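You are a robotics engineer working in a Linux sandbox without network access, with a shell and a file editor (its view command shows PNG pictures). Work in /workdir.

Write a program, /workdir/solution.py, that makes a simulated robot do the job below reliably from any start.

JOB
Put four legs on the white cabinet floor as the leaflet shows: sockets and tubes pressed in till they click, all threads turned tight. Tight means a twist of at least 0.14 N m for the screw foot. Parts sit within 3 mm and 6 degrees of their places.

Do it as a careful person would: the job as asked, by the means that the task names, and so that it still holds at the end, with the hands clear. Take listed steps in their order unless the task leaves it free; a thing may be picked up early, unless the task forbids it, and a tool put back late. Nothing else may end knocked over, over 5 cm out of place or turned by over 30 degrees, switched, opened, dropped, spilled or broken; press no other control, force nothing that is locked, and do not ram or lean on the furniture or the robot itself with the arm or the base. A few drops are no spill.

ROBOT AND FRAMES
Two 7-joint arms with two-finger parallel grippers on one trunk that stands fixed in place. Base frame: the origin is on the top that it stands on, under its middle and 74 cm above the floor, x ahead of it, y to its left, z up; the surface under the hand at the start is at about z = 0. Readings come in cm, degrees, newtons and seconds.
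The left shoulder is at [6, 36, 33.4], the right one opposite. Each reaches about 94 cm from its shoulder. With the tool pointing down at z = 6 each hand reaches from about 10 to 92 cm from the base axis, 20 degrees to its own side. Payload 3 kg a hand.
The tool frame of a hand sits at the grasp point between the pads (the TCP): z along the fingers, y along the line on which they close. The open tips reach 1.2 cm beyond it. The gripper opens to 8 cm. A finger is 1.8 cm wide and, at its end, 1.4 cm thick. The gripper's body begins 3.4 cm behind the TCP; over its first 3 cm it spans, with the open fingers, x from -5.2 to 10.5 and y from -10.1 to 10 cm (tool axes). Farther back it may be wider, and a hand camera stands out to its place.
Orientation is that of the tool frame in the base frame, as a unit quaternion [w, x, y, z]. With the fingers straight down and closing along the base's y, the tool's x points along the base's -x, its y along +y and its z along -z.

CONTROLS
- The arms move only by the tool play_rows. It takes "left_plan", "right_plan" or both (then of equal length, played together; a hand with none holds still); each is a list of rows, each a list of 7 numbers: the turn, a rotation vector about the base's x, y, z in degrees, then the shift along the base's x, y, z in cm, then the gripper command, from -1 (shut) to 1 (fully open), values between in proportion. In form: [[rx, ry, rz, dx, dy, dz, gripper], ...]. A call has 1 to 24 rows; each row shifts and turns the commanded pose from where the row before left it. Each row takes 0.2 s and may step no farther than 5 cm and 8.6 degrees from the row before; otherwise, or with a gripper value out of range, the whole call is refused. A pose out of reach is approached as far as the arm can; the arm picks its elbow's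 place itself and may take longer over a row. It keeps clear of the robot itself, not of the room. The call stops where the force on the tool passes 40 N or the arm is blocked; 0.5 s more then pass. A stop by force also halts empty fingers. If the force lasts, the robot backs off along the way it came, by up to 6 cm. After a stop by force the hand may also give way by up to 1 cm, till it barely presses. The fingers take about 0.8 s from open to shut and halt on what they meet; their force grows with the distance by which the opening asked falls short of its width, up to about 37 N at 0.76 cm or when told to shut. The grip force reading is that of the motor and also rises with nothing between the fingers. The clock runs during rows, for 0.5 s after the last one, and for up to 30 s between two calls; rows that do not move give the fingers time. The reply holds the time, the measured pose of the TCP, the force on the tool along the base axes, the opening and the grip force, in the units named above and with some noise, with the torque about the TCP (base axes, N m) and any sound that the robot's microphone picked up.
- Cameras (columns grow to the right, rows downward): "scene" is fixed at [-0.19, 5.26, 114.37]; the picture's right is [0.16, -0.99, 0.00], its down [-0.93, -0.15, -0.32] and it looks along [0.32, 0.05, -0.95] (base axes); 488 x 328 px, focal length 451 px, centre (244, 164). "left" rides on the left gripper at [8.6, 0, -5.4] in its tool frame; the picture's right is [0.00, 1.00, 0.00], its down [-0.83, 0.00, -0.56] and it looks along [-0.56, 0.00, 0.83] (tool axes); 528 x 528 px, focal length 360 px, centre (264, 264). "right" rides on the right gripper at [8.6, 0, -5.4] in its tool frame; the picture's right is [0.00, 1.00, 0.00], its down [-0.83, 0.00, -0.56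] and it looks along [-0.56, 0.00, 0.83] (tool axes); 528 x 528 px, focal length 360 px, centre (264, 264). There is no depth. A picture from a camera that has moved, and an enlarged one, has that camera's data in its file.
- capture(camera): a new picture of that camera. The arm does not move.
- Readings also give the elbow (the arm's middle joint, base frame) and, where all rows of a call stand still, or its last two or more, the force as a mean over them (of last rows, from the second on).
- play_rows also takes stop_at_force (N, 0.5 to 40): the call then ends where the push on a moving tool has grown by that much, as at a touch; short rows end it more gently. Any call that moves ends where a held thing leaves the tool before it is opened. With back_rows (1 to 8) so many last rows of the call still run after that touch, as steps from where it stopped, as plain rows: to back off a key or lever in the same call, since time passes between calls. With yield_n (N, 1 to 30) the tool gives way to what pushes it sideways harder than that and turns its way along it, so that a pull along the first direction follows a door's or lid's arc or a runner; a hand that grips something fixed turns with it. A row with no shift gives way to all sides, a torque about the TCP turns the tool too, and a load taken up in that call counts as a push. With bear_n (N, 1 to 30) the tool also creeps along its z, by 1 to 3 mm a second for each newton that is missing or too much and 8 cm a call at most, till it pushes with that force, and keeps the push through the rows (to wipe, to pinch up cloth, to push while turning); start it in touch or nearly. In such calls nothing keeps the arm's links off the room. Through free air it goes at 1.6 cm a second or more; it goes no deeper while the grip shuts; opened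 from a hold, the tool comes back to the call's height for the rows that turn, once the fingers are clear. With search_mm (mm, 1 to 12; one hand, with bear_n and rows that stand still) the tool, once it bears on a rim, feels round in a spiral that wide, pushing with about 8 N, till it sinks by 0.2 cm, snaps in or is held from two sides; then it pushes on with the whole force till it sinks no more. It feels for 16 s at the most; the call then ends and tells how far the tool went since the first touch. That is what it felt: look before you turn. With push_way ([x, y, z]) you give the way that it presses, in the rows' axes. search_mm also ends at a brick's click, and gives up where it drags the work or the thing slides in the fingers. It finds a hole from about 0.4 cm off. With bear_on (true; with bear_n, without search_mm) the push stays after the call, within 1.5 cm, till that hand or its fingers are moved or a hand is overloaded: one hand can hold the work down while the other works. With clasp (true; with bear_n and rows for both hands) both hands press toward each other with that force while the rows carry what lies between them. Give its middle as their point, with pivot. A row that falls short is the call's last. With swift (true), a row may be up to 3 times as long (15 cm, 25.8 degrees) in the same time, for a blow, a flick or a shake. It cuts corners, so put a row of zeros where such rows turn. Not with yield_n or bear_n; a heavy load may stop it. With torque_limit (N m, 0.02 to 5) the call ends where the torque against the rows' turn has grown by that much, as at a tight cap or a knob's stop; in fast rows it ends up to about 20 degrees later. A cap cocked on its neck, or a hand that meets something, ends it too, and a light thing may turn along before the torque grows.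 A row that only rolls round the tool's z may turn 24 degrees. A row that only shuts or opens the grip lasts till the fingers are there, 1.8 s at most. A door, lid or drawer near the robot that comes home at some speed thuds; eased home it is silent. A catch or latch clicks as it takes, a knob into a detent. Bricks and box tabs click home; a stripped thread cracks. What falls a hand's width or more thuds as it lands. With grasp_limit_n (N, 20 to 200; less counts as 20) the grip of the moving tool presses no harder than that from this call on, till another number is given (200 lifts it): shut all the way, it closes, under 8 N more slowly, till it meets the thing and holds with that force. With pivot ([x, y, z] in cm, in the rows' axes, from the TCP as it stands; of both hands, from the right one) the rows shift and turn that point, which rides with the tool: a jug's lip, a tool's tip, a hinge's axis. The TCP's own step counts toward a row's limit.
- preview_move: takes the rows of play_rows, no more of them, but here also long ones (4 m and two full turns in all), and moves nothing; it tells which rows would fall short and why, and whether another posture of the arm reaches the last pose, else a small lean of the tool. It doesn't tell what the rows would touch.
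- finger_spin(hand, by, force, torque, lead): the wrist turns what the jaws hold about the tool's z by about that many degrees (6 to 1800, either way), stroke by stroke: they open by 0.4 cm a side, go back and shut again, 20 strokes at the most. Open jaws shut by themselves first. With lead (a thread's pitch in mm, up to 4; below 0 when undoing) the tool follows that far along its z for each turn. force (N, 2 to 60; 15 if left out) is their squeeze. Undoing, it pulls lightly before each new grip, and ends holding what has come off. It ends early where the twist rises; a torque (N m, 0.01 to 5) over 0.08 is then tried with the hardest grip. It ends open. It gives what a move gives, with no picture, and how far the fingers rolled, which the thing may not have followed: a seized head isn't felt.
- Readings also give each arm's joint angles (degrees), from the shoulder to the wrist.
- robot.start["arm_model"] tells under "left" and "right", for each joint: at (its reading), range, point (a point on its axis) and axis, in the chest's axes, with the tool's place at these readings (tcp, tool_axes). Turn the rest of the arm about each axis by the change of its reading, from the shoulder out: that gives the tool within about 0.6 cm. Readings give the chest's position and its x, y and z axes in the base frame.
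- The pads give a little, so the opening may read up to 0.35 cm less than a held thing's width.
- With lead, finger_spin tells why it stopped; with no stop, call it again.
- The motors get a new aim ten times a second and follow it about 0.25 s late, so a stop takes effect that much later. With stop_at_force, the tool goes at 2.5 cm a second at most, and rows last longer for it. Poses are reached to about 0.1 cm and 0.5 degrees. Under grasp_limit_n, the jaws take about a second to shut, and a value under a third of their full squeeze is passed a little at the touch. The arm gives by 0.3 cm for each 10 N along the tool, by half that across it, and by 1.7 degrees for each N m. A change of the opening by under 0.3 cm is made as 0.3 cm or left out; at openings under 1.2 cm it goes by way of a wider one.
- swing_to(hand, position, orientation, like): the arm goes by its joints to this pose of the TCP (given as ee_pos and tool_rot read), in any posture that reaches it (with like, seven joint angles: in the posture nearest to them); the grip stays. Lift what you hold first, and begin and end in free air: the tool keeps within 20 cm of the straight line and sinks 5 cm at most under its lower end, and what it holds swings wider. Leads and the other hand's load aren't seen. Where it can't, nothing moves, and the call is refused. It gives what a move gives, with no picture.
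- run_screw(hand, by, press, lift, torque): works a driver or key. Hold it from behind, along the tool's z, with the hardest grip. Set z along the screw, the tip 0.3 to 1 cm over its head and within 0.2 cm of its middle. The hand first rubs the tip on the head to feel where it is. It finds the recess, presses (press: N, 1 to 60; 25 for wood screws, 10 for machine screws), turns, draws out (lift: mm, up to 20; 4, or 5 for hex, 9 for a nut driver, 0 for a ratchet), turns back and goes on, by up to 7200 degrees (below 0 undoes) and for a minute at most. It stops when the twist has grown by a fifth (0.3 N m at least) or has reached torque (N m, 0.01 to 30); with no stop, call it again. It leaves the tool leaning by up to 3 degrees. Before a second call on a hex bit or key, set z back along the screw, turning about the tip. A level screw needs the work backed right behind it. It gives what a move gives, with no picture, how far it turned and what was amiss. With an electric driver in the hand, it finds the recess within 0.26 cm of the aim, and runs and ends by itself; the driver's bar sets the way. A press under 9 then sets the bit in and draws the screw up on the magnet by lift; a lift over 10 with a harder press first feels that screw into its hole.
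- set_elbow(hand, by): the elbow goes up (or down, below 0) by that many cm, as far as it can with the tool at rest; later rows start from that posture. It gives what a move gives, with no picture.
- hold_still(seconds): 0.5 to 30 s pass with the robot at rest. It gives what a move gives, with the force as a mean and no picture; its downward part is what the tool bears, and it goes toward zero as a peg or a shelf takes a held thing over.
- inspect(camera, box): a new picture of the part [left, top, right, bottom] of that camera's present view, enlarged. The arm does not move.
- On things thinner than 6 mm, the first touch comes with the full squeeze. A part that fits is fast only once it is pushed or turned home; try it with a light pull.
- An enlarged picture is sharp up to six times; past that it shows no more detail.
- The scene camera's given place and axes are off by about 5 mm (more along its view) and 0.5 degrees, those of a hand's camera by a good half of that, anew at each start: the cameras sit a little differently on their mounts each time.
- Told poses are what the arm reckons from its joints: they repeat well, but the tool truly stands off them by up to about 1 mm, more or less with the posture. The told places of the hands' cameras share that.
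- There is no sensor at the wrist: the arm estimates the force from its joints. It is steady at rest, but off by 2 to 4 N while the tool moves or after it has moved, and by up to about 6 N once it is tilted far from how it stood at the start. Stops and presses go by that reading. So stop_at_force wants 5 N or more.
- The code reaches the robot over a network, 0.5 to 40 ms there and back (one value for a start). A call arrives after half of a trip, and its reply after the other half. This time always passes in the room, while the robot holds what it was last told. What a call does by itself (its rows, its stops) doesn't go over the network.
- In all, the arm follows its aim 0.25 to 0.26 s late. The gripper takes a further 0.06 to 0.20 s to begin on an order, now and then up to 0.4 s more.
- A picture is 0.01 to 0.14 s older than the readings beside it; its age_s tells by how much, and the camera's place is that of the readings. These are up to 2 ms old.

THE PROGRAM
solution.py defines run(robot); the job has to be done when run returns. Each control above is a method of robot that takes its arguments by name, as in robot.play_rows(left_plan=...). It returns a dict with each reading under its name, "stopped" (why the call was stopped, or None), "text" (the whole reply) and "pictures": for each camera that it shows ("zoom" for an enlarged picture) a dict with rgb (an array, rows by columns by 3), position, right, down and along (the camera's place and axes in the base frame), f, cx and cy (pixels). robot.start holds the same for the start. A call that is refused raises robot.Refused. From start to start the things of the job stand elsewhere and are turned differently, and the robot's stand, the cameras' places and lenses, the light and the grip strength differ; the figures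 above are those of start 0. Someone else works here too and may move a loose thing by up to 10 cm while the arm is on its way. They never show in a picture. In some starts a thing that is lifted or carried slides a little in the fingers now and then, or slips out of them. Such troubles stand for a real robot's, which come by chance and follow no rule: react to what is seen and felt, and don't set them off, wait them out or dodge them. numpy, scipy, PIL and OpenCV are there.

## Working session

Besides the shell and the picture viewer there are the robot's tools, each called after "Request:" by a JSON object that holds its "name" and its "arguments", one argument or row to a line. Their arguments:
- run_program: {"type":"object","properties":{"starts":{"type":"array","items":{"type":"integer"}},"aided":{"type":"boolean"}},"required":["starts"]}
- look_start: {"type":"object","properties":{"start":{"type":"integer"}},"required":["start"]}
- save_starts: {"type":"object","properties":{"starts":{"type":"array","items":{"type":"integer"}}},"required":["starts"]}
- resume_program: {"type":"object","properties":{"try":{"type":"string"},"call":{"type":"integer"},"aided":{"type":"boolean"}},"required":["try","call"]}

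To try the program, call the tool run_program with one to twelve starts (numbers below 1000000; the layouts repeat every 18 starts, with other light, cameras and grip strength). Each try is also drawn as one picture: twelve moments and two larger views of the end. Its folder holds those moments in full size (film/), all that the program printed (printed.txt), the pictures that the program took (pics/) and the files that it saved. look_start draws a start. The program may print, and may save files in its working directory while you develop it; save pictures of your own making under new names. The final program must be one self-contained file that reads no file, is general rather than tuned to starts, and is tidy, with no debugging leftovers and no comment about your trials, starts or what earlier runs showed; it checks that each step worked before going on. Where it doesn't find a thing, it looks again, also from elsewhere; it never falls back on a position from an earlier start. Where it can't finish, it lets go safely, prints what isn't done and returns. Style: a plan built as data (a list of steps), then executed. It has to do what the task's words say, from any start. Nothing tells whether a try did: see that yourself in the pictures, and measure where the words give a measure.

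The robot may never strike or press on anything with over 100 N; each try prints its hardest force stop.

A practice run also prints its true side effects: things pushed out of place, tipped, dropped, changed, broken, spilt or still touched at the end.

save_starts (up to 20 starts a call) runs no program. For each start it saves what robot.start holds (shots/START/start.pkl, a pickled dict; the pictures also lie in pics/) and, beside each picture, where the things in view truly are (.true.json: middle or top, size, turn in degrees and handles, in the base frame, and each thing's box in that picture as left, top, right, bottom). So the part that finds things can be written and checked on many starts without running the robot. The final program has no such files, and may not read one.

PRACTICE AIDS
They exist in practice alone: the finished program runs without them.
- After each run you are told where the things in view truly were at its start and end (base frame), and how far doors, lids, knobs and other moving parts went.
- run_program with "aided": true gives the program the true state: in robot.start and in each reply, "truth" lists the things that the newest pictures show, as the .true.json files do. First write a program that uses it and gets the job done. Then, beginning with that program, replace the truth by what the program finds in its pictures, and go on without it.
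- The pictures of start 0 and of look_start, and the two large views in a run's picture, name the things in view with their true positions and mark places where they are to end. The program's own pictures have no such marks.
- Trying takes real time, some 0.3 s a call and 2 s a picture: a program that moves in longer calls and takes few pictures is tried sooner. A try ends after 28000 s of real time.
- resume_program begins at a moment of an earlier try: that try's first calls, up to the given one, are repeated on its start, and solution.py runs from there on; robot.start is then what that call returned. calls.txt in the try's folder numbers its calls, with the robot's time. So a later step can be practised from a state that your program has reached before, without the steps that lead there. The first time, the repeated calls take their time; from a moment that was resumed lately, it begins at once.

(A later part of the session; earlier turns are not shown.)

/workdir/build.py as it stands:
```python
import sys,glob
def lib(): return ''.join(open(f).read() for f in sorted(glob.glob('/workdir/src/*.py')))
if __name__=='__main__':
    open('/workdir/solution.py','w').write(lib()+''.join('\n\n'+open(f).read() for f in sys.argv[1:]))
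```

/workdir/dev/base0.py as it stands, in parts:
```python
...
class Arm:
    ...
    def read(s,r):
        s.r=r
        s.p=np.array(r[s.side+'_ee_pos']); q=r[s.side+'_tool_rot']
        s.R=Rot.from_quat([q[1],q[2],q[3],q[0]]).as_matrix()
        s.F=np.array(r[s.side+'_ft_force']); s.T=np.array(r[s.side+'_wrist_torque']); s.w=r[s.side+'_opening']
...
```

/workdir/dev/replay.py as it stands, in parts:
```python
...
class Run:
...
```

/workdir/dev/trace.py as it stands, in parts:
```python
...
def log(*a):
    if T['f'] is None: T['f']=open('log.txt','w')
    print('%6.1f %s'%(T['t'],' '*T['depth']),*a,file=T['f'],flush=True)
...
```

```bash
cd /workdir; cat src/i_skills.py src/j_plan.py; cat dev/trace.py dev/replay.py
```

```text
# --------------------------------------------------------------------------------------------
# Taking a part and putting it down
# --------------------------------------------------------------------------------------------

AWKWARD = 9.0       # a grasp that costs more is weighed against laying the part down anew
DOUBTFUL = 13.0     # one that costs still more, against a skewed grasp and against a shove
DETOUR = 5.0        # what it costs if the part has to be taken up once more
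SKEWS = (-40, -20, 20, 40)


def choose_grasp(space, parts, kind, places):
    """The best way to bring one of some parts to its place, or else into the open, or None."""
    def straight(arm, part):
        return part.kind is kind and plan_grasp(space, arm, part, places)

    def aside(arm, part, skews=(0,)):
        return plan_grasp(space, arm, part, *resting_places(space, arm, part), skews, False)

    def askew(arm, part):
        return part.kind is TUBE and aside(arm, part, SKEWS)

    best = None
    for plan, good_enough in ((straight, AWKWARD), (aside, DOUBTFUL), (askew, DOUBTFUL),
                              (functools.partial(plan_shove, space), np.inf)):
        grasps = [best, *itertools.starmap(plan, itertools.product(space.arms, parts))]
        best = min(filter(None, grasps), default=None,
                   key=lambda grasp: grasp.cost + DETOUR * (not grasp.fitting))
        if best and best.cost < good_enough:
            break
    return best


def next_grasp(space, kind, places):
    """A grasp on what lies on the place, else on a part of the kind, else on what hems one in."""
    def within(gap, where, shape):
        points = place_points(where, shape.points)
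        return [part for part in space.loose() if clearance(part.solids(), points).min() < gap]

    spare = len(LEG_PLACES) - sum(part.fitted and part.kind is kind for part in space.parts)
    wanted = sorted(space.loose([kind]), key=lambda part: -part.quality)[:spare]
    if not wanted:
        raise Setback(f'no {kind.name} was found')
    first = within(1.0, places[0], kind) or wanted
    for parts in (first, within(3.5, first[0].pose, first[0].kind)):
        grasp = choose_grasp(space, parts, kind, places)
        if grasp:
            return grasp
    raise Setback(f'no {kind.name} lies so that it can be grasped')


def reach_for(space, kind, places):
    """Choose a part, make sure of how it lies, and bring an open hand before it."""
    grasp = next_grasp(space, kind, places)
    part, views = grasp.part, look_closely(space, grasp.arm, grasp.part)
    recognise(space, part, views)
    for _ in range(3):
        grasp = choose_grasp(space, [part], kind, places)
        if not grasp:
            break
        space.travel(grasp.arm, grasp.posture)
        grasp.arm.open_to(8)
        views = views[-2:] + [take_view(space, grasp.arm)]
        if recognise(space, part, views):
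            return grasp
    raise Setback(f'no grasp was found for the {part.kind.name} as it lies')


def shove(space, grasp):
    """Push a part into the open with shut fingers, and see where it has gone."""
    arm, start = grasp.arm, grasp.part.pose @ grasp.tool
    space.misses.append(start)
    arm.open_to(0)
    if not arm.move(start, stop_at_force=10):
        arm.move(shifted(start, grasp.stroke), pace=0.3, stop_at_force=10)
    arm.move(backed_off(arm.tool, STAND_OFF))
    arm.open_to(8)
    survey(space)


def draw_back(arm, opening):
    """Open the fingers and draw them back along themselves."""
    arm.open_to(opening)
    arm.load = None
    arm.move(backed_off(arm.tool, STAND_OFF))


def pick_up(space, grasp):
    arm, part = grasp.arm, grasp.part
    goal = part.pose @ grasp.tool
    arm.move(backed_off(goal, STAND_OFF - 1))
    arm.open_to(grasp.opening)
    if not arm.move(goal, stop_at_force=10):
        arm.settle_at(goal, within=0.08)
    if arm.is_at(goal, 0.5):
        arm.open_to(0)
    if abs(arm.opening - grasp.width) > 0.45:
        space.misses.append(goal)
        draw_back(arm, grasp.opening)
        raise Setback(f'the fingers did not close on the {part.kind.name} as planned')
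    arm.load, arm.hold, arm.gripped = part, grasp.hold, grasp.hold
    arm.move(shifted(arm.tool, LIFT * UP), stop_at_force=20)
    if arm.opening < EMPTY_OPENING:
        space.misses.append(goal)
    arm.check_load()


def carry(space, arm, targets, costs=0.0):
    """Bring the load above the best of some poses, and give that pose."""
    for _ in range(4):
        found = plan_release(space, arm, arm.load, arm.hold, arm.opening, targets, costs)
        if not found:
            break
        space.travel(arm, found[2])
        if look_at_load(space, arm) < 0.7:
            return found[1]
    raise Setback(f'the {arm.load.kind.name} cannot be put down as it is held')


def holding_at(arm, target, height):
    """The tool's pose that has the load some cm above a pose."""
    return shifted(target, height * UP) @ np.linalg.inv(arm.hold)


def lay_aside(space, arm):
    """Lay the load down where there is room all round it."""
    target = carry(space, arm, *resting_places(space, arm, arm.load))
    arm.move(holding_at(arm, target, 1.5))
    arm.move(holding_at(arm, target, -0.3), pace=0.2, stop_at_force=5)
    arm.check_load()
    arm.load.layings += 1
    draw_back(arm, arm.opening + LET_GO)


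# --------------------------------------------------------------------------------------------
# Fitting a part
# --------------------------------------------------------------------------------------------

def offsets_from(places, where):
    """How far a pose is aside of a place and above it, and turned against the nearest one."""
    shift = where[:3, 3] - places[0, :3, 3]
    turned = length(difference(places, where)[1]).min()
    return length(shift[:2]), shift[2], tilt_of(where) if len(places) > 2 else turned


def stands_in(places, part):
    """Whether a part has gone into its place, be it fast or not."""
    _, above, turned = offsets_from(places, part.pose)
    aside = length((part.tip - places[0, :3, 3])[:2])
    return aside < 0.6 and -0.6 < above < part.kind.entry - 0.3 and turned < 14


def clicks(space):
    """How many more joints have clicked home than popped open during the present step."""
    heard = ' '.join(space.sounds)
    return heard.count('snap') + heard.count('click') - heard.count('pop')


def push_in(arm, places, target):
    """Lower the load, feel for the hole if it meets a rim, and push it straight in."""
    part, kind = arm.load, arm.load.kind
    arm.move(holding_at(arm, target, kind.loose - 0.3), pace=0.25, stop_at_force=6)
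    arm.check_load()
    if offsets_from(places, part.pose)[1] > 0.55 * kind.entry:
        arm.play(np.zeros((3, 6)), bear_n=10, search_mm=4, push_way=[0, 0, -1])
        arm.check_load()
    # A tilted part would bind, so it is set upright over the spot that its tip has found.
    found = shifted(target, (part.tip - target[:3, 3]) * [1, 1, 0])
    arm.move(holding_at(arm, found, offsets_from(places, part.pose)[1]))
    if stands_in(places, part):
        arm.move(holding_at(arm, found, kind.loose - 1.7), pace=0.12, stop_at_force=kind.push)
    arm.check_load()


def put_in(space, arm, places):
    """Put the load into its place, and push it home if it will go.

    What has gone in part of the way is let go: if it binds, a pull would lift the floor.
    """
    part, kind = arm.load, arm.load.kind
    for _ in range(3):
        target = carry(space, arm, places)
        for _ in range(3):
            arm.move(holding_at(arm, target, kind.entry + 0.8))
            if look_at_load(space, arm) < 0.2:
                break
        arm.settle_at(holding_at(arm, target, kind.entry + 0.6))
        push_in(arm, places, target)
        part.fitted = kind.snaps and clicks(space) > 0
        if not part.fitted:
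            look_at_load(space, arm)
        if part.fitted or stands_in(places, part):
            draw_back(arm, arm.opening + LET_GO)
            part.pose = shifted(target, 0 if part.fitted else kind.loose * UP)
            return part
        arm.move(shifted(arm.tool, (kind.entry + 2) * UP))
        arm.check_load()
    raise Setback(f'the {kind.name} did not go into its place')


def stand_over(space, part, places):
    """Bring a hand, fingers down, above a part that stands in its place, and look at it."""
    top = places[0, :3, 3] + (part.kind.loose + part.kind.points[:, 2].max()) * UP
    tools = pose(top + (STAND_OFF - 1) * UP, tool_rotation(SPINS[::3]))
    for arm in sorted(space.arms, key=lambda arm: -arm.chain.side * top[1]):
        found = space.best_posture(arm, tools, onward=[shifted(tools, -STAND_OFF * UP)])
        if found:
            break
    else:
        raise Setback(f'no hand can be brought over the {part.kind.name}')
    space.travel(arm, found[2][0])
    arm.open_to(8)
    check_in_place(space, part, places, [take_view(space, arm)])
    return arm


def upright(tool):
    """The nearest rotation to the tool's that has the fingers straight down."""
    return frame_from(-UP, tool[:3, 0])[:, [1, 2, 0]]


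def check_in_place(space, part, places, views):
    part.pose, part.quality = fit(part, views, space.things(but=part), STANDING_DOUBT, by_colour=0)
    if part.quality < BORNE_OUT or not stands_in(places, part):
        raise Setback(f'the {part.kind.name} was not seen standing in its place')


def press_home(space, part, places):
    """Press on a part's rim with the fingertips, harder each time, till the leg has clicked."""
    arm = stand_over(space, part, places)
    radius, rim = part.kind.mouths[0]
    above = pose(places[0, :3, 3] + (rim + 3.5) * UP, upright(arm.tool))
    arm.open_to(2 * radius - 0.7)
    for pace in (0.12, 0.25, 0.4):
        arm.settle_at(above, within=0.08)
        arm.move(shifted(above, -3 * UP), pace=0.3, stop_at_force=6)
        arm.move(shifted(arm.tool, -2.4 * UP), pace=pace, stop_at_force=40)
        arm.move(above)
        if home := clicks(space) >= int(part.kind.snaps):
            break
    arm.move(shifted(above, 4 * UP))
    if not home:
        raise Setback(f'the press on the {part.kind.name} brought no click')


def turn_down(arm):
    """Turn what stands between the jaws for a turn and a half; tell whether it has come tight."""
    reply = arm.call('finger_spin', hand=arm.name, by=540, lead=10 * THREAD_PITCH,
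                     torque=TIGHTENING_TORQUE)
    return 'rose to the torque' in reply['text']


def screw_tight(space, part, places):
    """Turn a foot down by its head till the twist rises, and see that it is right down.

    The elbow wanders as the wrist works, so the arm takes its stand anew between rounds.
    """
    width, _, head, _ = part.kind.grips[0]
    for _ in range(5):
        arm = stand_over(space, part, places)
        above = np.clip(offsets_from(places, part.pose)[1], 0, part.kind.loose)
        goal = pose(places[0, :3, 3] + (head + PAD_MIDDLE + above) * UP, upright(arm.tool))
        arm.open_to(width + 2)
        if not arm.move(goal, stop_at_force=10):
            arm.settle_at(goal)
        tight = arm.is_at(goal) and turn_down(arm)
        part.pose = shifted(part.pose, np.clip((arm.tool - goal)[2, 3], -above, 0) * UP)
        draw_back(arm, width + 2.5)
        if tight:
            break
    check_in_place(space, part, places, [take_view(space, arm)])
    if not tight or offsets_from(places, part.pose)[1] > 0.45:
        raise Setback('the foot has not been turned right down and tight')
    if clicks(space) < 0:
        press_home(space, part, places)


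def fit_part(space, kind, leg, fasten):
    """Bring a part of some kind to a leg, unless one stands there already, and make it fast."""
    places = homes(space, kind, leg)
    part = next((part for part in space.loose([kind]) if stands_in(places, part)), None)
    for _ in range(0 if part else 6):
        grasp = reach_for(space, kind, places)
        if grasp.stroke is not None:
            shove(space, grasp)
            continue
        pick_up(space, grasp)
        if grasp.fitting:
            part = put_in(space, grasp.arm, places)
            break
        lay_aside(space, grasp.arm)
    if not part:
        raise Setback(f'no {kind.name} came to lie so that it can be fitted')
    if not part.fitted:
        fasten(space, part, places)
        turned = length(difference(places, part.pose)[1])
        part.pose, part.fitted = places[np.argmin(turned)], True


# --------------------------------------------------------------------------------------------
# The plan
# --------------------------------------------------------------------------------------------

SIGHT_DOUBT = 0.15


def check_legs(space):
    """Look at each leg from two sides and measure how its parts sit."""
    for name, leg in LEGS.items():
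        parts = [part for part in space.parts
                 if part.fitted and stands_in(homes(space, part.kind, leg), part)]
        views = look_closely(space, space.arm_by(leg), parts[1])
        for part in parts:
            where, quality = fit(part, views, space.things(but=part), STANDING_DOUBT, by_colour=0)
            aside, above, turned = offsets_from(homes(space, part.kind, leg), where)
            if quality < BORNE_OUT or max(aside, abs(above)) > 0.3 + SIGHT_DOUBT or turned > 6:
                raise Setback(f'the {part.kind.name} of the {name} leg was not seen to sit right')


def free_hands(space):
    """Lay down whatever a hand holds; where there is no better place, right below it."""
    for arm in space.arms:
        try:
            if arm.load:
                lay_aside(space, arm)
        except Setback:
            if arm.load:
                arm.move(shifted(arm.tool, -arm.tool[2, 3] * UP), stop_at_force=6)
                draw_back(arm, arm.opening + LET_GO)


def withdraw(space):
    free_hands(space)
    for arm in sorted(space.arms, key=lambda arm: -np.abs(arm.joints - PARKED).max()):
        space.park(arm)


@dataclass
class Step:
    name: str
    action: object
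    arguments: tuple = ()


PLAN = [
    Step('find the cabinet floor and the parts', take_bearings),
    *(Step(f'press in the {name} socket', fit_part, (SOCKET, leg, press_home))
      for name, leg in LEGS.items()),
    *(Step(f'press in the {name} tube', fit_part, (TUBE, leg, press_home))
      for name, leg in LEGS.items()),
    *(Step(f'screw in the {name} foot', fit_part, (FOOT, leg, screw_tight))
      for name, leg in LEGS.items()),
    Step('check the legs', check_legs),
]
ATTEMPTS = 10


def carry_out(space, step):
    """Try a step till it has worked; after a setback, begin with empty hands and a fresh look."""
    space.sounds.clear()
    for attempt in range(ATTEMPTS):
        try:
            if attempt and space.parts:
                free_hands(space)
                survey(space)
            step.action(space, *step.arguments)
            return True
        except (Setback, ValueError) as setback:    # the latter: a picture with nothing to go by
            print(f'Setback in "{step.name}": {setback}.')
    return False


def run(robot):
    space, to_do = Workspace(robot), list(PLAN)
    while to_do and carry_out(space, to_do[0]):
        to_do.pop(0)
    not_done = [step.name for step in to_do]
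    try:
        withdraw(space)
    except Setback as setback:
        not_done.append(f'draw the arms back ({setback})')
    if not_done:
        print(f'Not done: {"; ".join(not_done)}.')
    else:
        print('All four legs are fitted and tight.')
import pickle, time, sys, traceback, faulthandler
faulthandler.enable(open('fault.txt','w'))
np.set_printoptions(suppress=True,precision=2,linewidth=200)
T={'t':0,'views':[],'n':0,'truth':[],'f':None,'depth':0}
def log(*a):
    if T['f'] is None: T['f']=open('log.txt','w')
    print('%6.1f %s'%(T['t'],' '*T['depth']),*a,file=T['f'],flush=True)
def pd(p): return '%s %s t%d q%.2f'%(p.kind.name,p.middle,round(tilt_of(p.pose)),p.quality)
def td(p):
    ts=[t for t in T['truth'] if t['name'].endswith(p.kind.name)]
    if not ts: return ''
    t=min(ts,key=lambda t:np.linalg.norm(p.middle-t['centre']))
    return 'err %s tilt %.1f/%s'%(p.middle-t['centre'],tilt_of(p.pose),t['tilt'])
def gd(g):
    if not g: return '-'
    if g.stroke is not None: return '%s %s SHOVE c%.1f by %s from %s'%(g.arm.name,pd(g.part),g.cost,g.stroke,(g.part.pose@g.tool)[:3,3]-g.part.middle)
    W=g.part.pose@g.tool; G=np.linalg.inv(g.hold); k=np.hypot(*G[:2,3])/max(np.hypot(*G[:2,2]),1e-6) if np.hypot(*G[:2,2])>0.01 else .3
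    return '%s %s %s c%.1f w%.1f z%.1f s%.1f p%d slant%d o%.1f'%(g.arm.name,pd(g.part),'fit' if g.fitting else 'ASIDE',g.cost,g.width,G[2,3]+k*G[2,2],k-.3,round(angle_between(G[:3,2],-UP)*np.sign(G[2,0]+1e-6)),round(angle_between(W[:3,2],-UP)),g.opening)
_call=Arm.call
def call(self,control,**k):
    r=_call(self,control,**k); T['t']=r.get('time',T['t']); T['n']+=1
    ex=[l for l in r.get('text','').splitlines() if l.startswith(('heard','stopped','fingers','strokes')) or 'since' in l]
    opts={a:b for a,b in k.items() if a not in('left_plan','right_plan','hand','position','orientation','like','seconds')}
    if control=='finger_spin': log('spin',self.name,self.joints.round(),self.tool[2,3].round(2),[l[:110] for l in r['text'].splitlines() if 'roll' in l][:1])
    elif ex or r.get('stopped'):
        log('.',control[:6],list(opts.values())[:2],self.tool[:3,3],'F',np.array(r[self.name+'_ft_force']),'o%.2f'%self.opening,[e.replace('the force on the tool changed by as much as was asked','felt').replace('tool went since the first touch','went').split(';')[0][:70] for e in ex] or r.get('stopped') or '')
    return r
Arm.call=call
_sw=Arm.swing
def swing(self,q):
    q0=self.joints; ok=_sw(self,q); T['n']+=ok
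    if not ok: log('REFUSED',q0.round(),q.round())
    elif self.chain.apart(self.joints,q)>9: log('OFF POSTURE',self.joints.round(),q.round())
    return ok
Arm.swing=swing
def snapshot(space):
    S=lambda s:s and (s.pose,s.half,s.rounding)
    return dict(floor=space.floor,bench=S(space.bench),screen=S(space.screen),furniture=[S(s) for s in space.furniture],leaflet=[S(s) for s in space.leaflet],misses=list(space.misses),
        parts=[(p.kind.name,p.pose.copy(),p.fitted,p.quality) for p in space.parts],
        arms=[dict(joints=a.joints,tool=a.tool,opening=a.opening,camera_error=a.camera_error,white=a.white,hold=a.hold,gripped=a.gripped,grip=a.grip,load=space.parts.index(a.load) if a.load in space.parts else None) for a in space.arms])
class Spy:
    def __init__(s,r): s.r=r
    def __getattr__(s,n): return getattr(s.r,n)
    def capture(s,**k):
        r=s.r.capture(**k); T['n']+=1; T['truth']=r.get('truth') or []; T['pic']={a:b for a,b in r['pictures'][k['camera']].items() if a!='rgb'}; return r
_take=take_view
def take_view(space,arm):
    v=_take(space,arm); v.k=len(T['views'])
    T['views'].append(dict(by=sys._getframe(1).f_code.co_name,arm=arm.name,pic=T['pic'],truth=T['truth'],state=snapshot(space),t=T['t'],n=T['n']))
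    return v
def wrap(name,before=None,after=None):
    f=globals()[name]
    def g(*a,**k):
        if before: log(name,before(*a,**k))
        t0=time.process_time(); T['depth']+=1
        try: r=f(*a,**k)
        except Setback as e:
            if not hasattr(e,'told'): e.told=1; log('SETBACK in',name,':',e,'view',len(T['views'])-1,'call',T['n'])
            raise
        finally: T['depth']-=1
        if after: log(name,'->',after(r,*a,**k),'(%.1fs cpu)'%(time.process_time()-t0))
        return r
    globals()[name]=g
    for s in PLAN:
        if s.action is f: s.action=g
        s.arguments=tuple(g if x is f else x for x in s.arguments)
wrap('note_parts',after=lambda r,space,views:'views %s\n'%[v.k for v in views]+'\n'.join('            '+pd(p) for p in space.loose()))
wrap('calibrate',after=lambda r,views,fl:(r[0][:3,3],len(r[1]),np.std(r[1]).round(2)))
wrap('next_grasp',after=lambda r,*a:gd(r))
wrap('recognise',after=lambda r,space,part,views:(r,[v.k for v in views],pd(part),td(part),'last %.2f'%fit(part,views[-1:],space.things(but=part),reaches=(0.2,))[1]))
wrap('reach_for')
_mv=Arm.move
def move(self,goal,*a,**k):
    r=_mv(self,goal,*a,**k); who=sys._getframe(1).f_code.co_name
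    if who=='ease': log('EASE',self.joints.round())
    elif not r and not self.is_at(goal,0.45): log('SHORT',who,self.name,difference(self.tool,goal)[0],self.joints.round())
    return r
Arm.move=move
_ot=Arm.open_to
def open_to(self,w):
    _ot(self,w)
    if w==0: log('shut o%.2f'%self.opening)
Arm.open_to=open_to
wrap('pick_up',before=lambda space,g:gd(g),after=lambda r,space,g:'o%.2f'%g.arm.opening)
def lad(r,space,arm):
    T['views'][-1]['hold']=arm.hold
    v=T['last']; return 'SLID '*(arm.gripped is arm.hold)+'v%d moved %.2f hold %s axis %s q%.2f %s'%(len(T['views'])-1,r,arm.hold[:3,3],arm.hold[:3,2],fit(arm.load,[v],space.things(),reaches=(0.2,),by_colour=False)[1],td(arm.load))
_t2=take_view
def take_view(space,arm):
    T['last']=_t2(space,arm); T['views'][-1]['by']=sys._getframe(1).f_code.co_name; return T['last']
wrap('look_at_load',after=lad)
wrap('shove',before=lambda space,g:gd(g)); wrap('carry'); wrap('lay_aside',before=lambda *a:'',after=lambda r,*a:'')
_db=draw_back
def draw_back(arm,opening):
    if arm.load: log('let go',pd(arm.load),'tool',arm.tool[:3,3]); T['views'][-1].setdefault('letgo',[]).append((arm.tool,arm.hold))
    _db(arm,opening)
wrap('put_in',after=lambda r,*a:(r.fitted,pd(r)))
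wrap('check_in_place',after=lambda r,space,part,places,views:([v.k for v in views],pd(part),np.array(offsets_from(places,part.pose)),td(part)))
wrap('press_home',before=lambda *a:''); wrap('screw_tight',before=lambda *a:'')
wrap('fit_part',before=lambda space,kind,leg,f:'======== %s %s call %d'%(kind.name,leg,T['n']))
_of=offsets_from
def offsets_from(places,where):
    r=_of(places,where)
    if sys._getframe(1).f_code.co_name=='check_legs': log('final',where[:3,3],np.array(r),'q%.2f'%sys._getframe(1).f_locals['quality'])
    return r
wrap('check_legs',before=lambda *a:'',after=lambda *a:'ok'); wrap('survey',before=lambda *a:'')
wrap('take_bearings',after=lambda r,space:(space.bench.low,space.bench.high))
_run=run
def run(robot):
    try: _run(Spy(robot))
    except Exception: log(traceback.format_exc()); print(traceback.format_exc())
    finally:
        pickle.dump(dict(start={k:v for k,v in robot.start.items() if k!='pictures'},views=T['views']),open('trace.pkl','wb'))
import build,sys,pickle,glob,time,json; exec(build.lib()); exec(open('/workdir/dev/data.py').read())
class Run:
    def __init__(s,name):
        s.path=sorted(glob.glob('/workdir/runs/*'+name))[-1]; s.d=pickle.load(open(s.path+'/trace.pkl','rb')); s.views=s.d['views']
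        s.pics=[f for f in sorted(glob.glob(s.path+'/pics/*.png'),key=lambda f:int(f.split('/')[-1].split('_')[0])) if not f.split('/')[-1].startswith('000_')][-len(s.views):]
    def space(s,k):
        st=s.views[k]['state']; r=Stub(); r.start=s.d['start']; w=Workspace(r); S=lambda v:v and Solid(*v)
        w.floor=st['floor']; w.bench=S(st['bench']); w.screen=S(st['screen']); w.furniture=[S(v) for v in st['furniture']]; w.leaflet=[S(v) for v in st['leaflet']]; w.misses=list(st['misses'])
        w.parts=[Part([q for q in KINDS if q.name==n][0],P.copy(),f,q) for n,P,f,q in st['parts']]
        for a,e in zip(w.arms,st['arms']):
            for key in('joints','tool','opening','camera_error','white','hold','grip'): setattr(a,key,e[key])
            a.load=None if e['load'] is None else w.parts[e['load']]
        for a,e in zip(w.arms,st['arms']): a.gripped=e.get('gripped',e['hold'])
        return w
    def view(s,k,w=None,like=None):
        own=s.space(k); e=s.views[k]; a=own.arms[e['arm']=='right']; p=dict(e['pic']); p['rgb']=np.asarray(Image.open(s.pics[k]).convert('RGB'))
        v=View(p,a,own.other(a)); v.k=k; v.e=e; w=w or own; v.arm=w.arms[e['arm']=='right']
        if v.arm.white is not None: v.rate_pixels(w.floor,w.bench,w.leaflet)
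        return w,v
    def truth(s,k,p):
        ts=[t for t in s.views[k]['truth'] if t['name'].endswith(p.kind.name)]
        return min(ts,key=lambda t:np.linalg.norm(p.middle-t['centre'])) if ts else None
def overlay(v,p,occ=(),crop=(84,168,444,528),z=1.4):
    im=255*np.clip(v.rgb/255,0,1)**0.6; M=np.array([[z,0,-z*crop[0]],[0,z,-z*crop[1]]]); im=cv2.warpAffine(im,M,(int(z*(crop[2]-crop[0])),int(z*(crop[3]-crop[1]))),flags=cv2.INTER_CUBIC)
    o=Outline(p,v,list(occ))
    for q,out in zip(v.project(place_points(p.pose,o.points))*z+M[:,2],o.outer): cv2.circle(im,tuple(np.round(q*8).astype(int)),10,(255,0,0) if out else (0,255,255),-1,shift=3)
    cv2.putText(im,'v%d'%v.k,(4,16),0,0.6,(255,255,0),2)
    return im
```

```bash
cd /workdir; ls runs | tail -30; for r in runs/040_*; do echo == $r; grep -E "final|check_legs|END" $r/log.txt | cut -c1-170; done | head -240; ls runs/040_start170
```

```text
038_start161
038_start162
038_start163
038_start164
038_start169
038_start173
039_start154
039_start158
039_start165
039_start166
039_start168
039_start170
039_start171
039_start175
039_start176
039_start180
039_start185
039_start187
040_start158
040_start170
040_start181
040_start182
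040_start184
040_start186
040_start189
040_start190
040_start191
040_start192
040_start193
040_start195
== runs/040_start158
1595.8  check_legs 
1606.9   final [41.14  0.55  4.38] [0.1  0.01 1.1 ] q0.93
1606.9   final [41.18  0.55  8.3 ] [0.07 0.   0.48] q0.92
1606.9   final [41.16  0.53 11.74] [0.07 0.02 1.12] q0.99
1618.5   final [41.16 23.55  4.22] [ 0.07 -0.15  0.53] q0.69
1618.5   final [41.13 23.54  8.4 ] [0.09 0.1  0.66] q0.70
1618.5   final [41.16 23.54 11.76] [0.07 0.04 1.44] q0.84
1624.5   final [26.21 23.66  4.4 ] [0.17 0.03 1.25] q1.00
1624.5   final [26.2 23.6  8.4] [0.11 0.1  0.37] q0.86
1624.5   final [26.16 23.54 11.75] [0.06 0.03 1.67] q0.94
1634.0   final [26.21  0.5   4.36] [ 0.02 -0.01  1.59] q0.87
1634.0   final [26.17  0.5   8.34] [0.05 0.04 0.16] q0.83
1634.0   final [26.15  0.5  11.79] [0.07 0.07 0.91] q0.96
1634.0  check_legs -> ok (1.7s cpu)
1634.0  END cpu 141 views 156 ['VmHWM:\t  261104 kB']
== runs/040_start170
1412.7  check_legs 
1418.8   final [41.24 -9.44  3.97] [ 0.1  -0.4   2.39] q0.80
1418.8   final [41.22 -9.41 11.46] [ 0.08 -0.26  1.22] q0.84
1418.8   final [41.14 -9.42  8.3 ] [0. 0. 0.] q0.00
1418.8   SETBACK in check_legs : the tube of the far right leg was not seen to sit right view 114 call 660
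1455.5  check_legs 
1467.8   final [41.13 -9.48  4.24] [ 0.06 -0.13  1.54] q0.86
1467.8   final [41.13 -9.49 11.63] [ 0.07 -0.09  1.38] q0.83
1467.8   final [41.14 -9.42  8.3 ] [0. 0. 0.] q0.00
1467.8   SETBACK in check_legs : the tube of the far right leg was not seen to sit right view 128 call 704
1505.3  check_legs 
1518.1   final [41.22 -9.41  3.76] [ 0.08 -0.61  3.36] q0.81
1518.1   SETBACK in check_legs : the socket of the far right leg was not seen to sit right view 142 call 748
1557.0  check_legs 
1568.0   final [41.14 -9.46  4.2 ] [ 0.04 -0.17  1.84] q0.82
1568.0   final [41.13 -9.48 11.57] [ 0.06 -0.15  1.24] q0.83
1568.0   final [41.14 -9.48  8.14] [ 0.06 -0.16  0.43] q0.80
1577.2   final [41.16 13.44  4.28] [ 0.14 -0.09  2.19] q0.89
1577.2   final [41.13 13.48 11.75] [0.1  0.03 1.01] q0.87
1577.2   final [41.23 13.48  8.29] [ 0.13 -0.01  1.18] q0.80
1583.1   final [26.23 13.53  4.36] [ 0.1  -0.01  2.38] q0.88
1583.1   final [26.17 13.5  11.72] [0.09 0.   1.46] q0.87
1583.1   final [26.17 13.54  8.14] [ 0.05 -0.16  0.75] q0.77
1594.3   final [26.07 -9.41  4.4 ] [0.08 0.03 1.27] q0.79
1594.3   final [26.01 -9.41  8.37] [0.13 0.07 0.44] q0.82
1594.3   final [26.02 -9.38 11.79] [0.12 0.07 1.7 ] q0.81
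1594.3  check_legs -> ok (1.6s cpu)
1594.3  END cpu 104 views 163 ['VmHWM:\t  257880 kB']
== runs/040_start181
1481.9  check_legs 
1493.4   final [41.21  0.5   4.38] [0.06 0.01 1.04] q0.87
1493.4   final [41.19  0.51 11.8 ] [0.04 0.08 0.73] q0.93
1493.4   final [41.16  0.54  8.39] [0.   0.09 0.31] q0.84
1502.8   final [41.13 23.44  4.35] [ 0.1  -0.02  0.65] q0.90
1502.8   final [41.17 23.47  8.26] [ 0.07 -0.04  0.4 ] q0.74
1502.8   final [41.14 23.49 11.72] [ 0.04 -0.    1.51] q0.90
1508.9   final [26.14 23.47  4.23] [ 0.07 -0.14  1.88] q0.92
1508.9   final [26.18 23.5  11.72] [ 0.04 -0.    0.65] q0.89
1508.9   final [26.21 23.51  8.26] [ 0.06 -0.04  0.59] q0.69
1519.6   final [26.21  0.45  4.4 ] [0.1  0.03 0.44] q0.87
1519.6   final [26.2   0.5   8.32] [0.06 0.02 0.07] q0.64
1519.6   final [26.16  0.5  11.79] [0.03 0.07 0.77] q0.90
1519.6  check_legs -> ok (1.7s cpu)
1519.6  END cpu 93 views 126 ['VmHWM:\t  260480 kB']
== runs/040_start182
1507.3  check_legs 
1513.0   final [36.29 -9.5   4.43] [0.05 0.06 1.23] q0.89
1513.0   final [36.31 -9.54  8.33] [0.1  0.03 0.24] q0.81
1513.0   final [36.29 -9.55 11.71] [ 0.1  -0.01  1.65] q0.77
1522.3   final [36.26 13.51  4.36] [ 0.04 -0.01  1.23] q0.96
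1522.3   final [36.31 13.53  8.29] [ 0.07 -0.01  0.18] q0.85
1522.3   final [36.3  13.57 11.72] [0.06 0.   1.57] q0.91
1528.0   final [21.33 13.55  4.2 ] [ 0.09 -0.17  1.79] q0.95
1528.0   final [21.3  13.54 11.68] [ 0.06 -0.04  0.6 ] q0.86
1528.0   final [21.3  13.55  8.24] [ 0.05 -0.06  0.21] q0.85
1536.5   final [21.29 -9.51  4.24] [ 0.06 -0.13  2.63] q0.93
1536.5   final [21.27 -9.52 11.75] [0.06 0.03 2.56] q0.80
1536.5   final [21.31 -9.52  8.3 ] [ 0.08 -0.    0.99] q0.78
1536.5  check_legs -> ok (1.7s cpu)
1536.5  END cpu 135 views 126 ['VmHWM:\t  528316 kB']
== runs/040_start184
1573.6  check_legs 
1584.1   final [41.14  0.54  8.36] [0.04 0.06 1.06] q0.79
1584.1   final [41.12  0.53  4.42] [0.06 0.05 0.66] q0.89
1584.1   final [41.12  0.55 11.75] [0.05 0.03 0.33] q0.83
1595.6   final [41.24 23.55  8.37] [0.04 0.07 0.26] q0.71
1595.6   final [41.31 23.54  4.47] [0.1  0.1  1.37] q0.88
1595.6   final [41.28 23.54 11.83] [0.08 0.11 1.11] q0.83
1601.7   final [26.28 23.58  4.21] [ 0.08 -0.16  2.47] q0.80
1601.7   final [26.18 23.58  8.25] [ 0.03 -0.05  0.83] q0.73
1601.7   final [26.21 23.58 11.76] [0.02 0.04 0.85] q0.95
1613.4   final [26.14  0.49  4.45] [0.08 0.08 0.07] q0.86
1613.4   final [26.12  0.46  8.42] [0.11 0.12 0.36] q0.88
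1613.4   final [26.15  0.43 11.81] [0.13 0.09 0.66] q0.96
1613.4  check_legs -> ok (1.8s cpu)
1613.4  END cpu 122 views 151 ['VmHWM:\t  260132 kB']
== runs/040_start186
1449.5  check_legs 
1455.2   final [41.29 -4.52  4.4 ] [0.06 0.03 1.13] q0.79
1455.2   final [41.27 -4.52  8.4 ] [0.03 0.1  0.19] q0.74
1455.2   final [41.27 -4.55 11.82] [0.05 0.1  2.4 ] q0.89
1464.3   final [41.25 18.39  4.31] [ 0.1  -0.06  1.48] q0.92
1464.3   final [41.2  18.43  8.19] [ 0.07 -0.11  0.25] q0.65
1464.3   final [41.24 18.45 11.65] [ 0.04 -0.07  1.98] q0.91
1470.3   final [26.26 18.46  4.33] [ 0.04 -0.04  1.56] q1.03
1470.3   final [26.23 18.45  8.24] [ 0.04 -0.06  0.79] q0.75
1470.3   final [26.21 18.45 11.67] [ 0.04 -0.05  0.85] q0.78
1481.9   final [26.27 -4.43 11.76] [0.09 0.04 0.52] q0.86
1481.9   final [26.28 -4.44  8.32] [0.08 0.02 0.17] q0.82
1481.9   final [26.31 -4.46  4.35] [ 0.09 -0.02  0.52] q0.80
1481.9  check_legs -> ok (1.7s cpu)
1481.9  END cpu 96 views 118 ['VmHWM:\t  261708 kB']
== runs/040_start189
1529.2  check_legs 
1535.2   final [41.24 -9.62  4.49] [0.14 0.12 0.55] q0.90
1535.2   final [41.26 -9.63 11.79] [0.16 0.07 0.59] q0.88
1535.2   final [41.26 -9.53  8.41] [0.06 0.11 0.97] q0.82
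1544.7   final [41.25 13.52  4.21] [ 0.01 -0.16  2.32] q0.89
1544.7   final [41.22 13.57 11.73] [0.04 0.01 1.52] q0.90
1544.7   final [41.35 13.53  8.38] [0.11 0.08 0.16] q0.30
1544.7   SETBACK in check_legs : the tube of the far left leg was not seen to sit right view 125 call 735
1581.4  check_legs 
1593.6   final [41.32 -9.58  4.24] [ 0.14 -0.13  2.11] q0.97
1593.6   final [41.29 -9.54 11.71] [ 0.08 -0.01  0.42] q0.94
1593.6   final [41.25 -9.52  8.29] [ 0.05 -0.01  0.5 ] q0.83
1603.9   final [41.22 13.52  4.28] [ 0.02 -0.09  2.45] q0.89
1603.9   final [41.22 13.58 11.74] [0.05 0.02 1.34] q0.87
1603.9   final [41.3  13.55  8.22] [ 0.07 -0.08  1.08] q0.81
1610.0   final [26.3  13.56  4.35] [ 0.07 -0.02  2.79] q0.89
1610.0   final [26.22 13.52 11.71] [ 0.02 -0.01  1.48] q0.88
1610.0   final [26.22 13.55  8.22] [ 0.03 -0.08  0.68] q0.82
1620.3   final [26.25 -9.54  4.46] [0.07 0.09 0.16] q0.82
1620.3   final [26.22 -9.52  8.43] [0.05 0.13 0.64] q0.85
1620.3   final [26.25 -9.53 11.87] [0.05 0.15 1.05] q1.05
1620.3  check_legs -> ok (1.6s cpu)
1620.3  END cpu 106 views 146 ['VmHWM:\t  260124 kB']
== runs/040_start190
1631.4  check_legs 
1637.8   final [41.2  -9.48  4.41] [0.1  0.04 1.72] q0.84
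1637.8   final [41.16 -9.5   8.24] [ 0.13 -0.06  0.12] q0.78
1637.8   final [41.19 -9.54 11.76] [0.16 0.04 0.93] q0.89
1648.9   final [41.13 13.49  4.35] [ 0.13 -0.02  1.55] q0.92
1648.9   final [41.17 13.54  8.27] [ 0.06 -0.03  0.55] q0.88
1648.9   final [41.17 13.55 11.7 ] [ 0.05 -0.02  0.78] q0.86
1656.3   final [26.18 13.54  4.33] [ 0.02 -0.04  0.96] q0.71
1656.3   final [26.19 13.51  8.29] [ 0.04 -0.01  0.36] q0.84
1656.3   final [26.16 13.48 11.72] [ 0.08 -0.    0.6 ] q0.86
1665.4   final [26.26 -9.52  4.38] [0.08 0.01 1.  ] q0.75
1665.4   final [26.19 -9.53  8.31] [0.11 0.01 0.6 ] q0.83
1665.4   final [26.22 -9.51 11.77] [0.08 0.05 1.39] q0.92
1665.4  check_legs -> ok (1.6s cpu)
1665.4  END cpu 142 views 158 ['VmHWM:\t  259324 kB']
== runs/040_start191
1661.3  check_legs 
1667.5   final [41.19 -9.44  4.35] [ 0.07 -0.02  0.91] q0.89
1667.5   final [41.21 -9.38  8.21] [ 0.08 -0.09  0.67] q0.78
1667.5   final [41.19 -9.46 11.7 ] [ 0.08 -0.02  1.03] q0.76
1678.5   final [41.27 13.46  4.45] [0.11 0.08 0.55] q0.93
1678.5   final [41.3  13.49  8.35] [0.09 0.05 0.32] q0.88
1678.5   final [41.28 13.46 11.77] [0.1  0.05 0.57] q0.93
1685.1   final [26.28 13.52  4.31] [ 0.05 -0.06  1.22] q0.74
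1685.1   final [26.29 13.47  8.33] [0.09 0.03 0.54] q0.87
1685.1   final [26.26 13.44 11.75] [0.12 0.03 0.62] q0.95
1694.0   final [26.21 -9.59  4.35] [ 0.16 -0.02  1.38] q0.97
1694.0   final [26.19 -9.63 11.64] [ 0.2  -0.08  1.45] q0.84
1694.0   final [26.21 -9.57  8.21] [ 0.13 -0.09  0.98] q0.75
1694.0  check_legs -> ok (1.6s cpu)
1694.0  END cpu 156 views 151 ['VmHWM:\t  552308 kB']
== runs/040_start192
1442.2  check_legs 
1454.3   final [41.1   0.46  4.42] [0.1  0.05 0.72] q0.89
1454.3   final [41.13  0.42  8.32] [0.08 0.02 0.23] q0.88
1454.3   final [41.14  0.39 11.73] [0.1  0.01 1.09] q0.91
1464.6   final [41.38 23.47  4.28] [ 0.15 -0.09  1.8 ] q0.80
1464.6   final [41.28 23.4  11.71] [ 0.09 -0.01  0.44] q0.78
1464.6   final [41.35 23.38  8.27] [ 0.15 -0.03  0.23] q0.84
1470.0   final [26.27 23.46  4.16] [ 0.06 -0.21  2.31] q0.83
1470.0   final [26.25 23.44 11.68] [ 0.05 -0.04  0.93] q0.86
1470.0   final [26.25 23.44  8.3 ] [ 0.06 -0.    0.26] q0.56
1479.5   final [26.14  0.39 11.78] [0.12 0.06 0.82] q0.92
1479.5   final [26.12  0.42  8.36] [0.1  0.06 0.29] q0.85
1479.5   final [26.14  0.45  4.38] [0.07 0.01 0.41] q0.78
1479.5  check_legs -> ok (1.7s cpu)
1479.5  END cpu 98 views 119 ['VmHWM:\t  259516 kB']
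== runs/040_start193
1451.3  check_legs 
1457.2   final [41.19 -9.57  4.4 ] [0.08 0.03 0.98] q0.94
1457.2   final [41.2  -9.57  8.33] [0.08 0.03 0.23] q0.78
1457.2   final [41.19 -9.62 11.77] [0.13 0.05 1.06] q0.93
1468.0   final [41.21 13.34  4.28] [ 0.17 -0.09  1.37] q1.00
1468.0   final [41.25 13.44  8.27] [ 0.1  -0.03  0.62] q0.84
1468.0   final [41.23 13.42 11.71] [ 0.1  -0.01  0.78] q0.96
1473.5   final [26.26 13.46  4.3 ] [ 0.1  -0.07  1.94] q0.90
1473.5   final [26.23 13.44 11.71] [ 0.09 -0.01  0.28] q0.91
1473.5   final [26.22 13.46  8.21] [ 0.07 -0.09  0.09] q0.74
1482.0   final [26.15 -9.56  4.24] [ 0.07 -0.13  2.78] q0.85
1482.0   final [26.13 -9.55 11.73] [0.06 0.01 1.68] q0.87
1482.0   final [26.14 -9.57  8.27] [ 0.09 -0.03  0.66] q0.86
1482.0  check_legs -> ok (1.7s cpu)
1482.0  END cpu 98 views 117 ['VmHWM:\t  257768 kB']
== runs/040_start195
1468.9  check_legs 
1479.7   final [41.11  0.57  4.45] [0.06 0.08 1.11] q0.98
1479.7   final [41.07  0.55 11.71] [ 0.1  -0.01  0.58] q0.89
1479.7   final [41.11  0.54  8.4 ] [0.07 0.1  0.49] q0.83
1489.5   final [41.19 23.5   4.25] [ 0.08 -0.12  1.92] q0.90
1489.5   final [41.18 23.47 11.6 ] [ 0.11 -0.12  1.66] q0.90
1489.5   final [41.17 23.58  8.3 ] [0. 0. 0.] q0.00
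1489.5   SETBACK in check_legs : the tube of the far left leg was not seen to sit right view 112 call 697
1527.6  check_legs 
1538.5   final [41.07  0.58  4.37] [0.09 0.   1.12] q0.88
1538.5   final [41.11  0.58 11.74] [0.05 0.02 0.73] q0.84
1538.5   final [41.11  0.58  8.33] [0.06 0.03 0.5 ] q0.83
1548.5   final [41.25 23.5   4.41] [0.11 0.04 2.23] q0.76
1548.5   final [41.2  23.43 11.7 ] [ 0.15 -0.02  1.02] q0.85
1548.5   final [41.26 23.45  8.09] [ 0.16 -0.21  0.76] q0.73
1554.9   final [26.17 23.5   4.39] [0.08 0.02 1.51] q0.80
1554.9   final [26.17 23.48 11.7 ] [ 0.11 -0.02  1.32] q0.86
1554.9   final [26.21 23.53  8.26] [ 0.07 -0.04  0.39] q0.81
1564.6   final [26.12  0.57  4.43] [0.04 0.06 1.41] q0.91
1564.6   final [26.12  0.57 11.73] [0.05 0.01 1.14] q0.93
1564.6   final [26.13  0.55  8.36] [0.05 0.06 0.65] q0.90
1564.6  check_legs -> ok (1.6s cpu)
1564.6  END cpu 102 views 133 ['VmHWM:\t  259952 kB']
calls.txt
fault.txt
film.png
log.txt
printed.txt
solution.py
trace.pkl
```

```bash
cd /workdir; cat > t_fin.py <<'E'
exec(open('/workdir/dev/replay.py').read())
np.set_printoptions(suppress=True,precision=1,linewidth=200)
for name in sys.argv[1:]:
    r=Run(name); print(name)
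    lines=[l for l in open(r.path+'/log.txt') if 'check_legs' in l]
    t0=float(lines[0].split()[0])
    for k,e in enumerate(r.views):
        if e['t']>t0 and e['by']=='look_closely':
            al=np.array(e['pic']['along']); print(k,e['t'],e['arm'],np.array(e['pic']['position']),'elev %.0f az %.0f'%(np.degrees(np.arcsin(-al[2])),np.degrees(np.arctan2(-al[1],-al[0]))))
E
OMP_NUM_THREADS=1 python t_fin.py 040_start170 040_start195 040_start189 040_start158
```

```text
040_start170
113 1415.6 right [ 36.9 -16.5  34.3] elev 70 az -120
114 1418.8 right [45.2 -2.3 34.4] elev 70 az 59
127 1464.7 right [ 37.  -16.4  34.4] elev 70 az -120
128 1467.8 right [45.1 -2.2 34.3] elev 70 az 60
141 1515.1 right [ 37.  -16.6  34.4] elev 70 az -120
142 1518.1 right [45.2 -2.3 34.4] elev 70 az 60
155 1564.9 right [ 37.  -16.6  34.3] elev 70 az -120
156 1568.0 right [45.2 -2.3 34.4] elev 70 az 60
157 1574.2 left [37.  20.7 34.3] elev 70 az 120
158 1577.2 left [33.8  0.7 30.7] elev 52 az -120
159 1579.7 left [30.3  6.4 34.3] elev 70 az -60
160 1583.1 left [33.5 26.4 30.7] elev 52 az 60
161 1590.9 right [13.3 -2.  27.4] elev 52 az 150
162 1594.3 right [33.4  3.5 27.3] elev 52 az 60
040_start195
109 1476.3 right [32.9  0.8 34.3] elev 70 az -180
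110 1479.7 right [49.2  0.8 34.4] elev 70 az 1
111 1486.1 left [32.9 23.6 34.2] elev 70 az 180
112 1489.5 left [49.4 23.6 34.2] elev 70 az 1
125 1535.2 right [41.  -7.6 34.3] elev 70 az -90
126 1538.5 right [28.3  8.1 30.7] elev 52 az 150
127 1544.6 left [33.  23.5 34.3] elev 70 az -180
128 1548.5 left [48.6 36.3 30.7] elev 52 az 60
129 1551.3 left [33.3 19.4 34.3] elev 70 az -29
130 1554.9 left [13.4 16.1 30.6] elev 52 az -150
131 1561.0 right [21.9 -6.5 34.4] elev 70 az -120
132 1564.6 right [40.9  0.6 30.7] elev 52 az 0
040_start189
122 1532.1 right [48.5 -5.4 34.4] elev 70 az 30
123 1535.2 right [ 41.3 -24.4  30.7] elev 52 az -90
124 1541.7 left [37.1 20.7 34.3] elev 70 az 120
125 1544.7 left [33.8  0.7 30.6] elev 52 az -120
138 1590.2 right [34.2 -5.4 34.4] elev 70 az 150
139 1593.6 right [ 48.7 -22.3  30.8] elev 52 az -60
140 1600.7 left [37.1 20.7 34.3] elev 70 az 120
141 1603.9 left [33.8  0.8 30.7] elev 52 az -120
142 1606.6 left [30.3  6.5 34.3] elev 70 az -60
143 1610.0 left [33.6 26.4 30.7] elev 52 az 60
144 1617.1 right [ 33.7 -22.3  27.2] elev 52 az -60
145 1620.3 right [39.1 -2.1 27.3] elev 52 az 30
040_start158
148 1603.9 right [ 41.3 -14.2  27.3] elev 52 az -90
149 1606.9 right [26.5  0.5 27.3] elev 52 az 180
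150 1614.0 left [28.4 16.1 27.3] elev 52 az -150
151 1618.5 left [54.  30.9 27.3] elev 52 az 30
152 1621.5 left [26.2  8.7 27.3] elev 52 az -90
153 1624.5 left [41.  23.5 27.3] elev 52 az 0
154 1630.6 right [ 33.7 -12.3  27.3] elev 52 az -60
155 1634.0 right [11.5  0.5 27.3] elev 52 az 180
```

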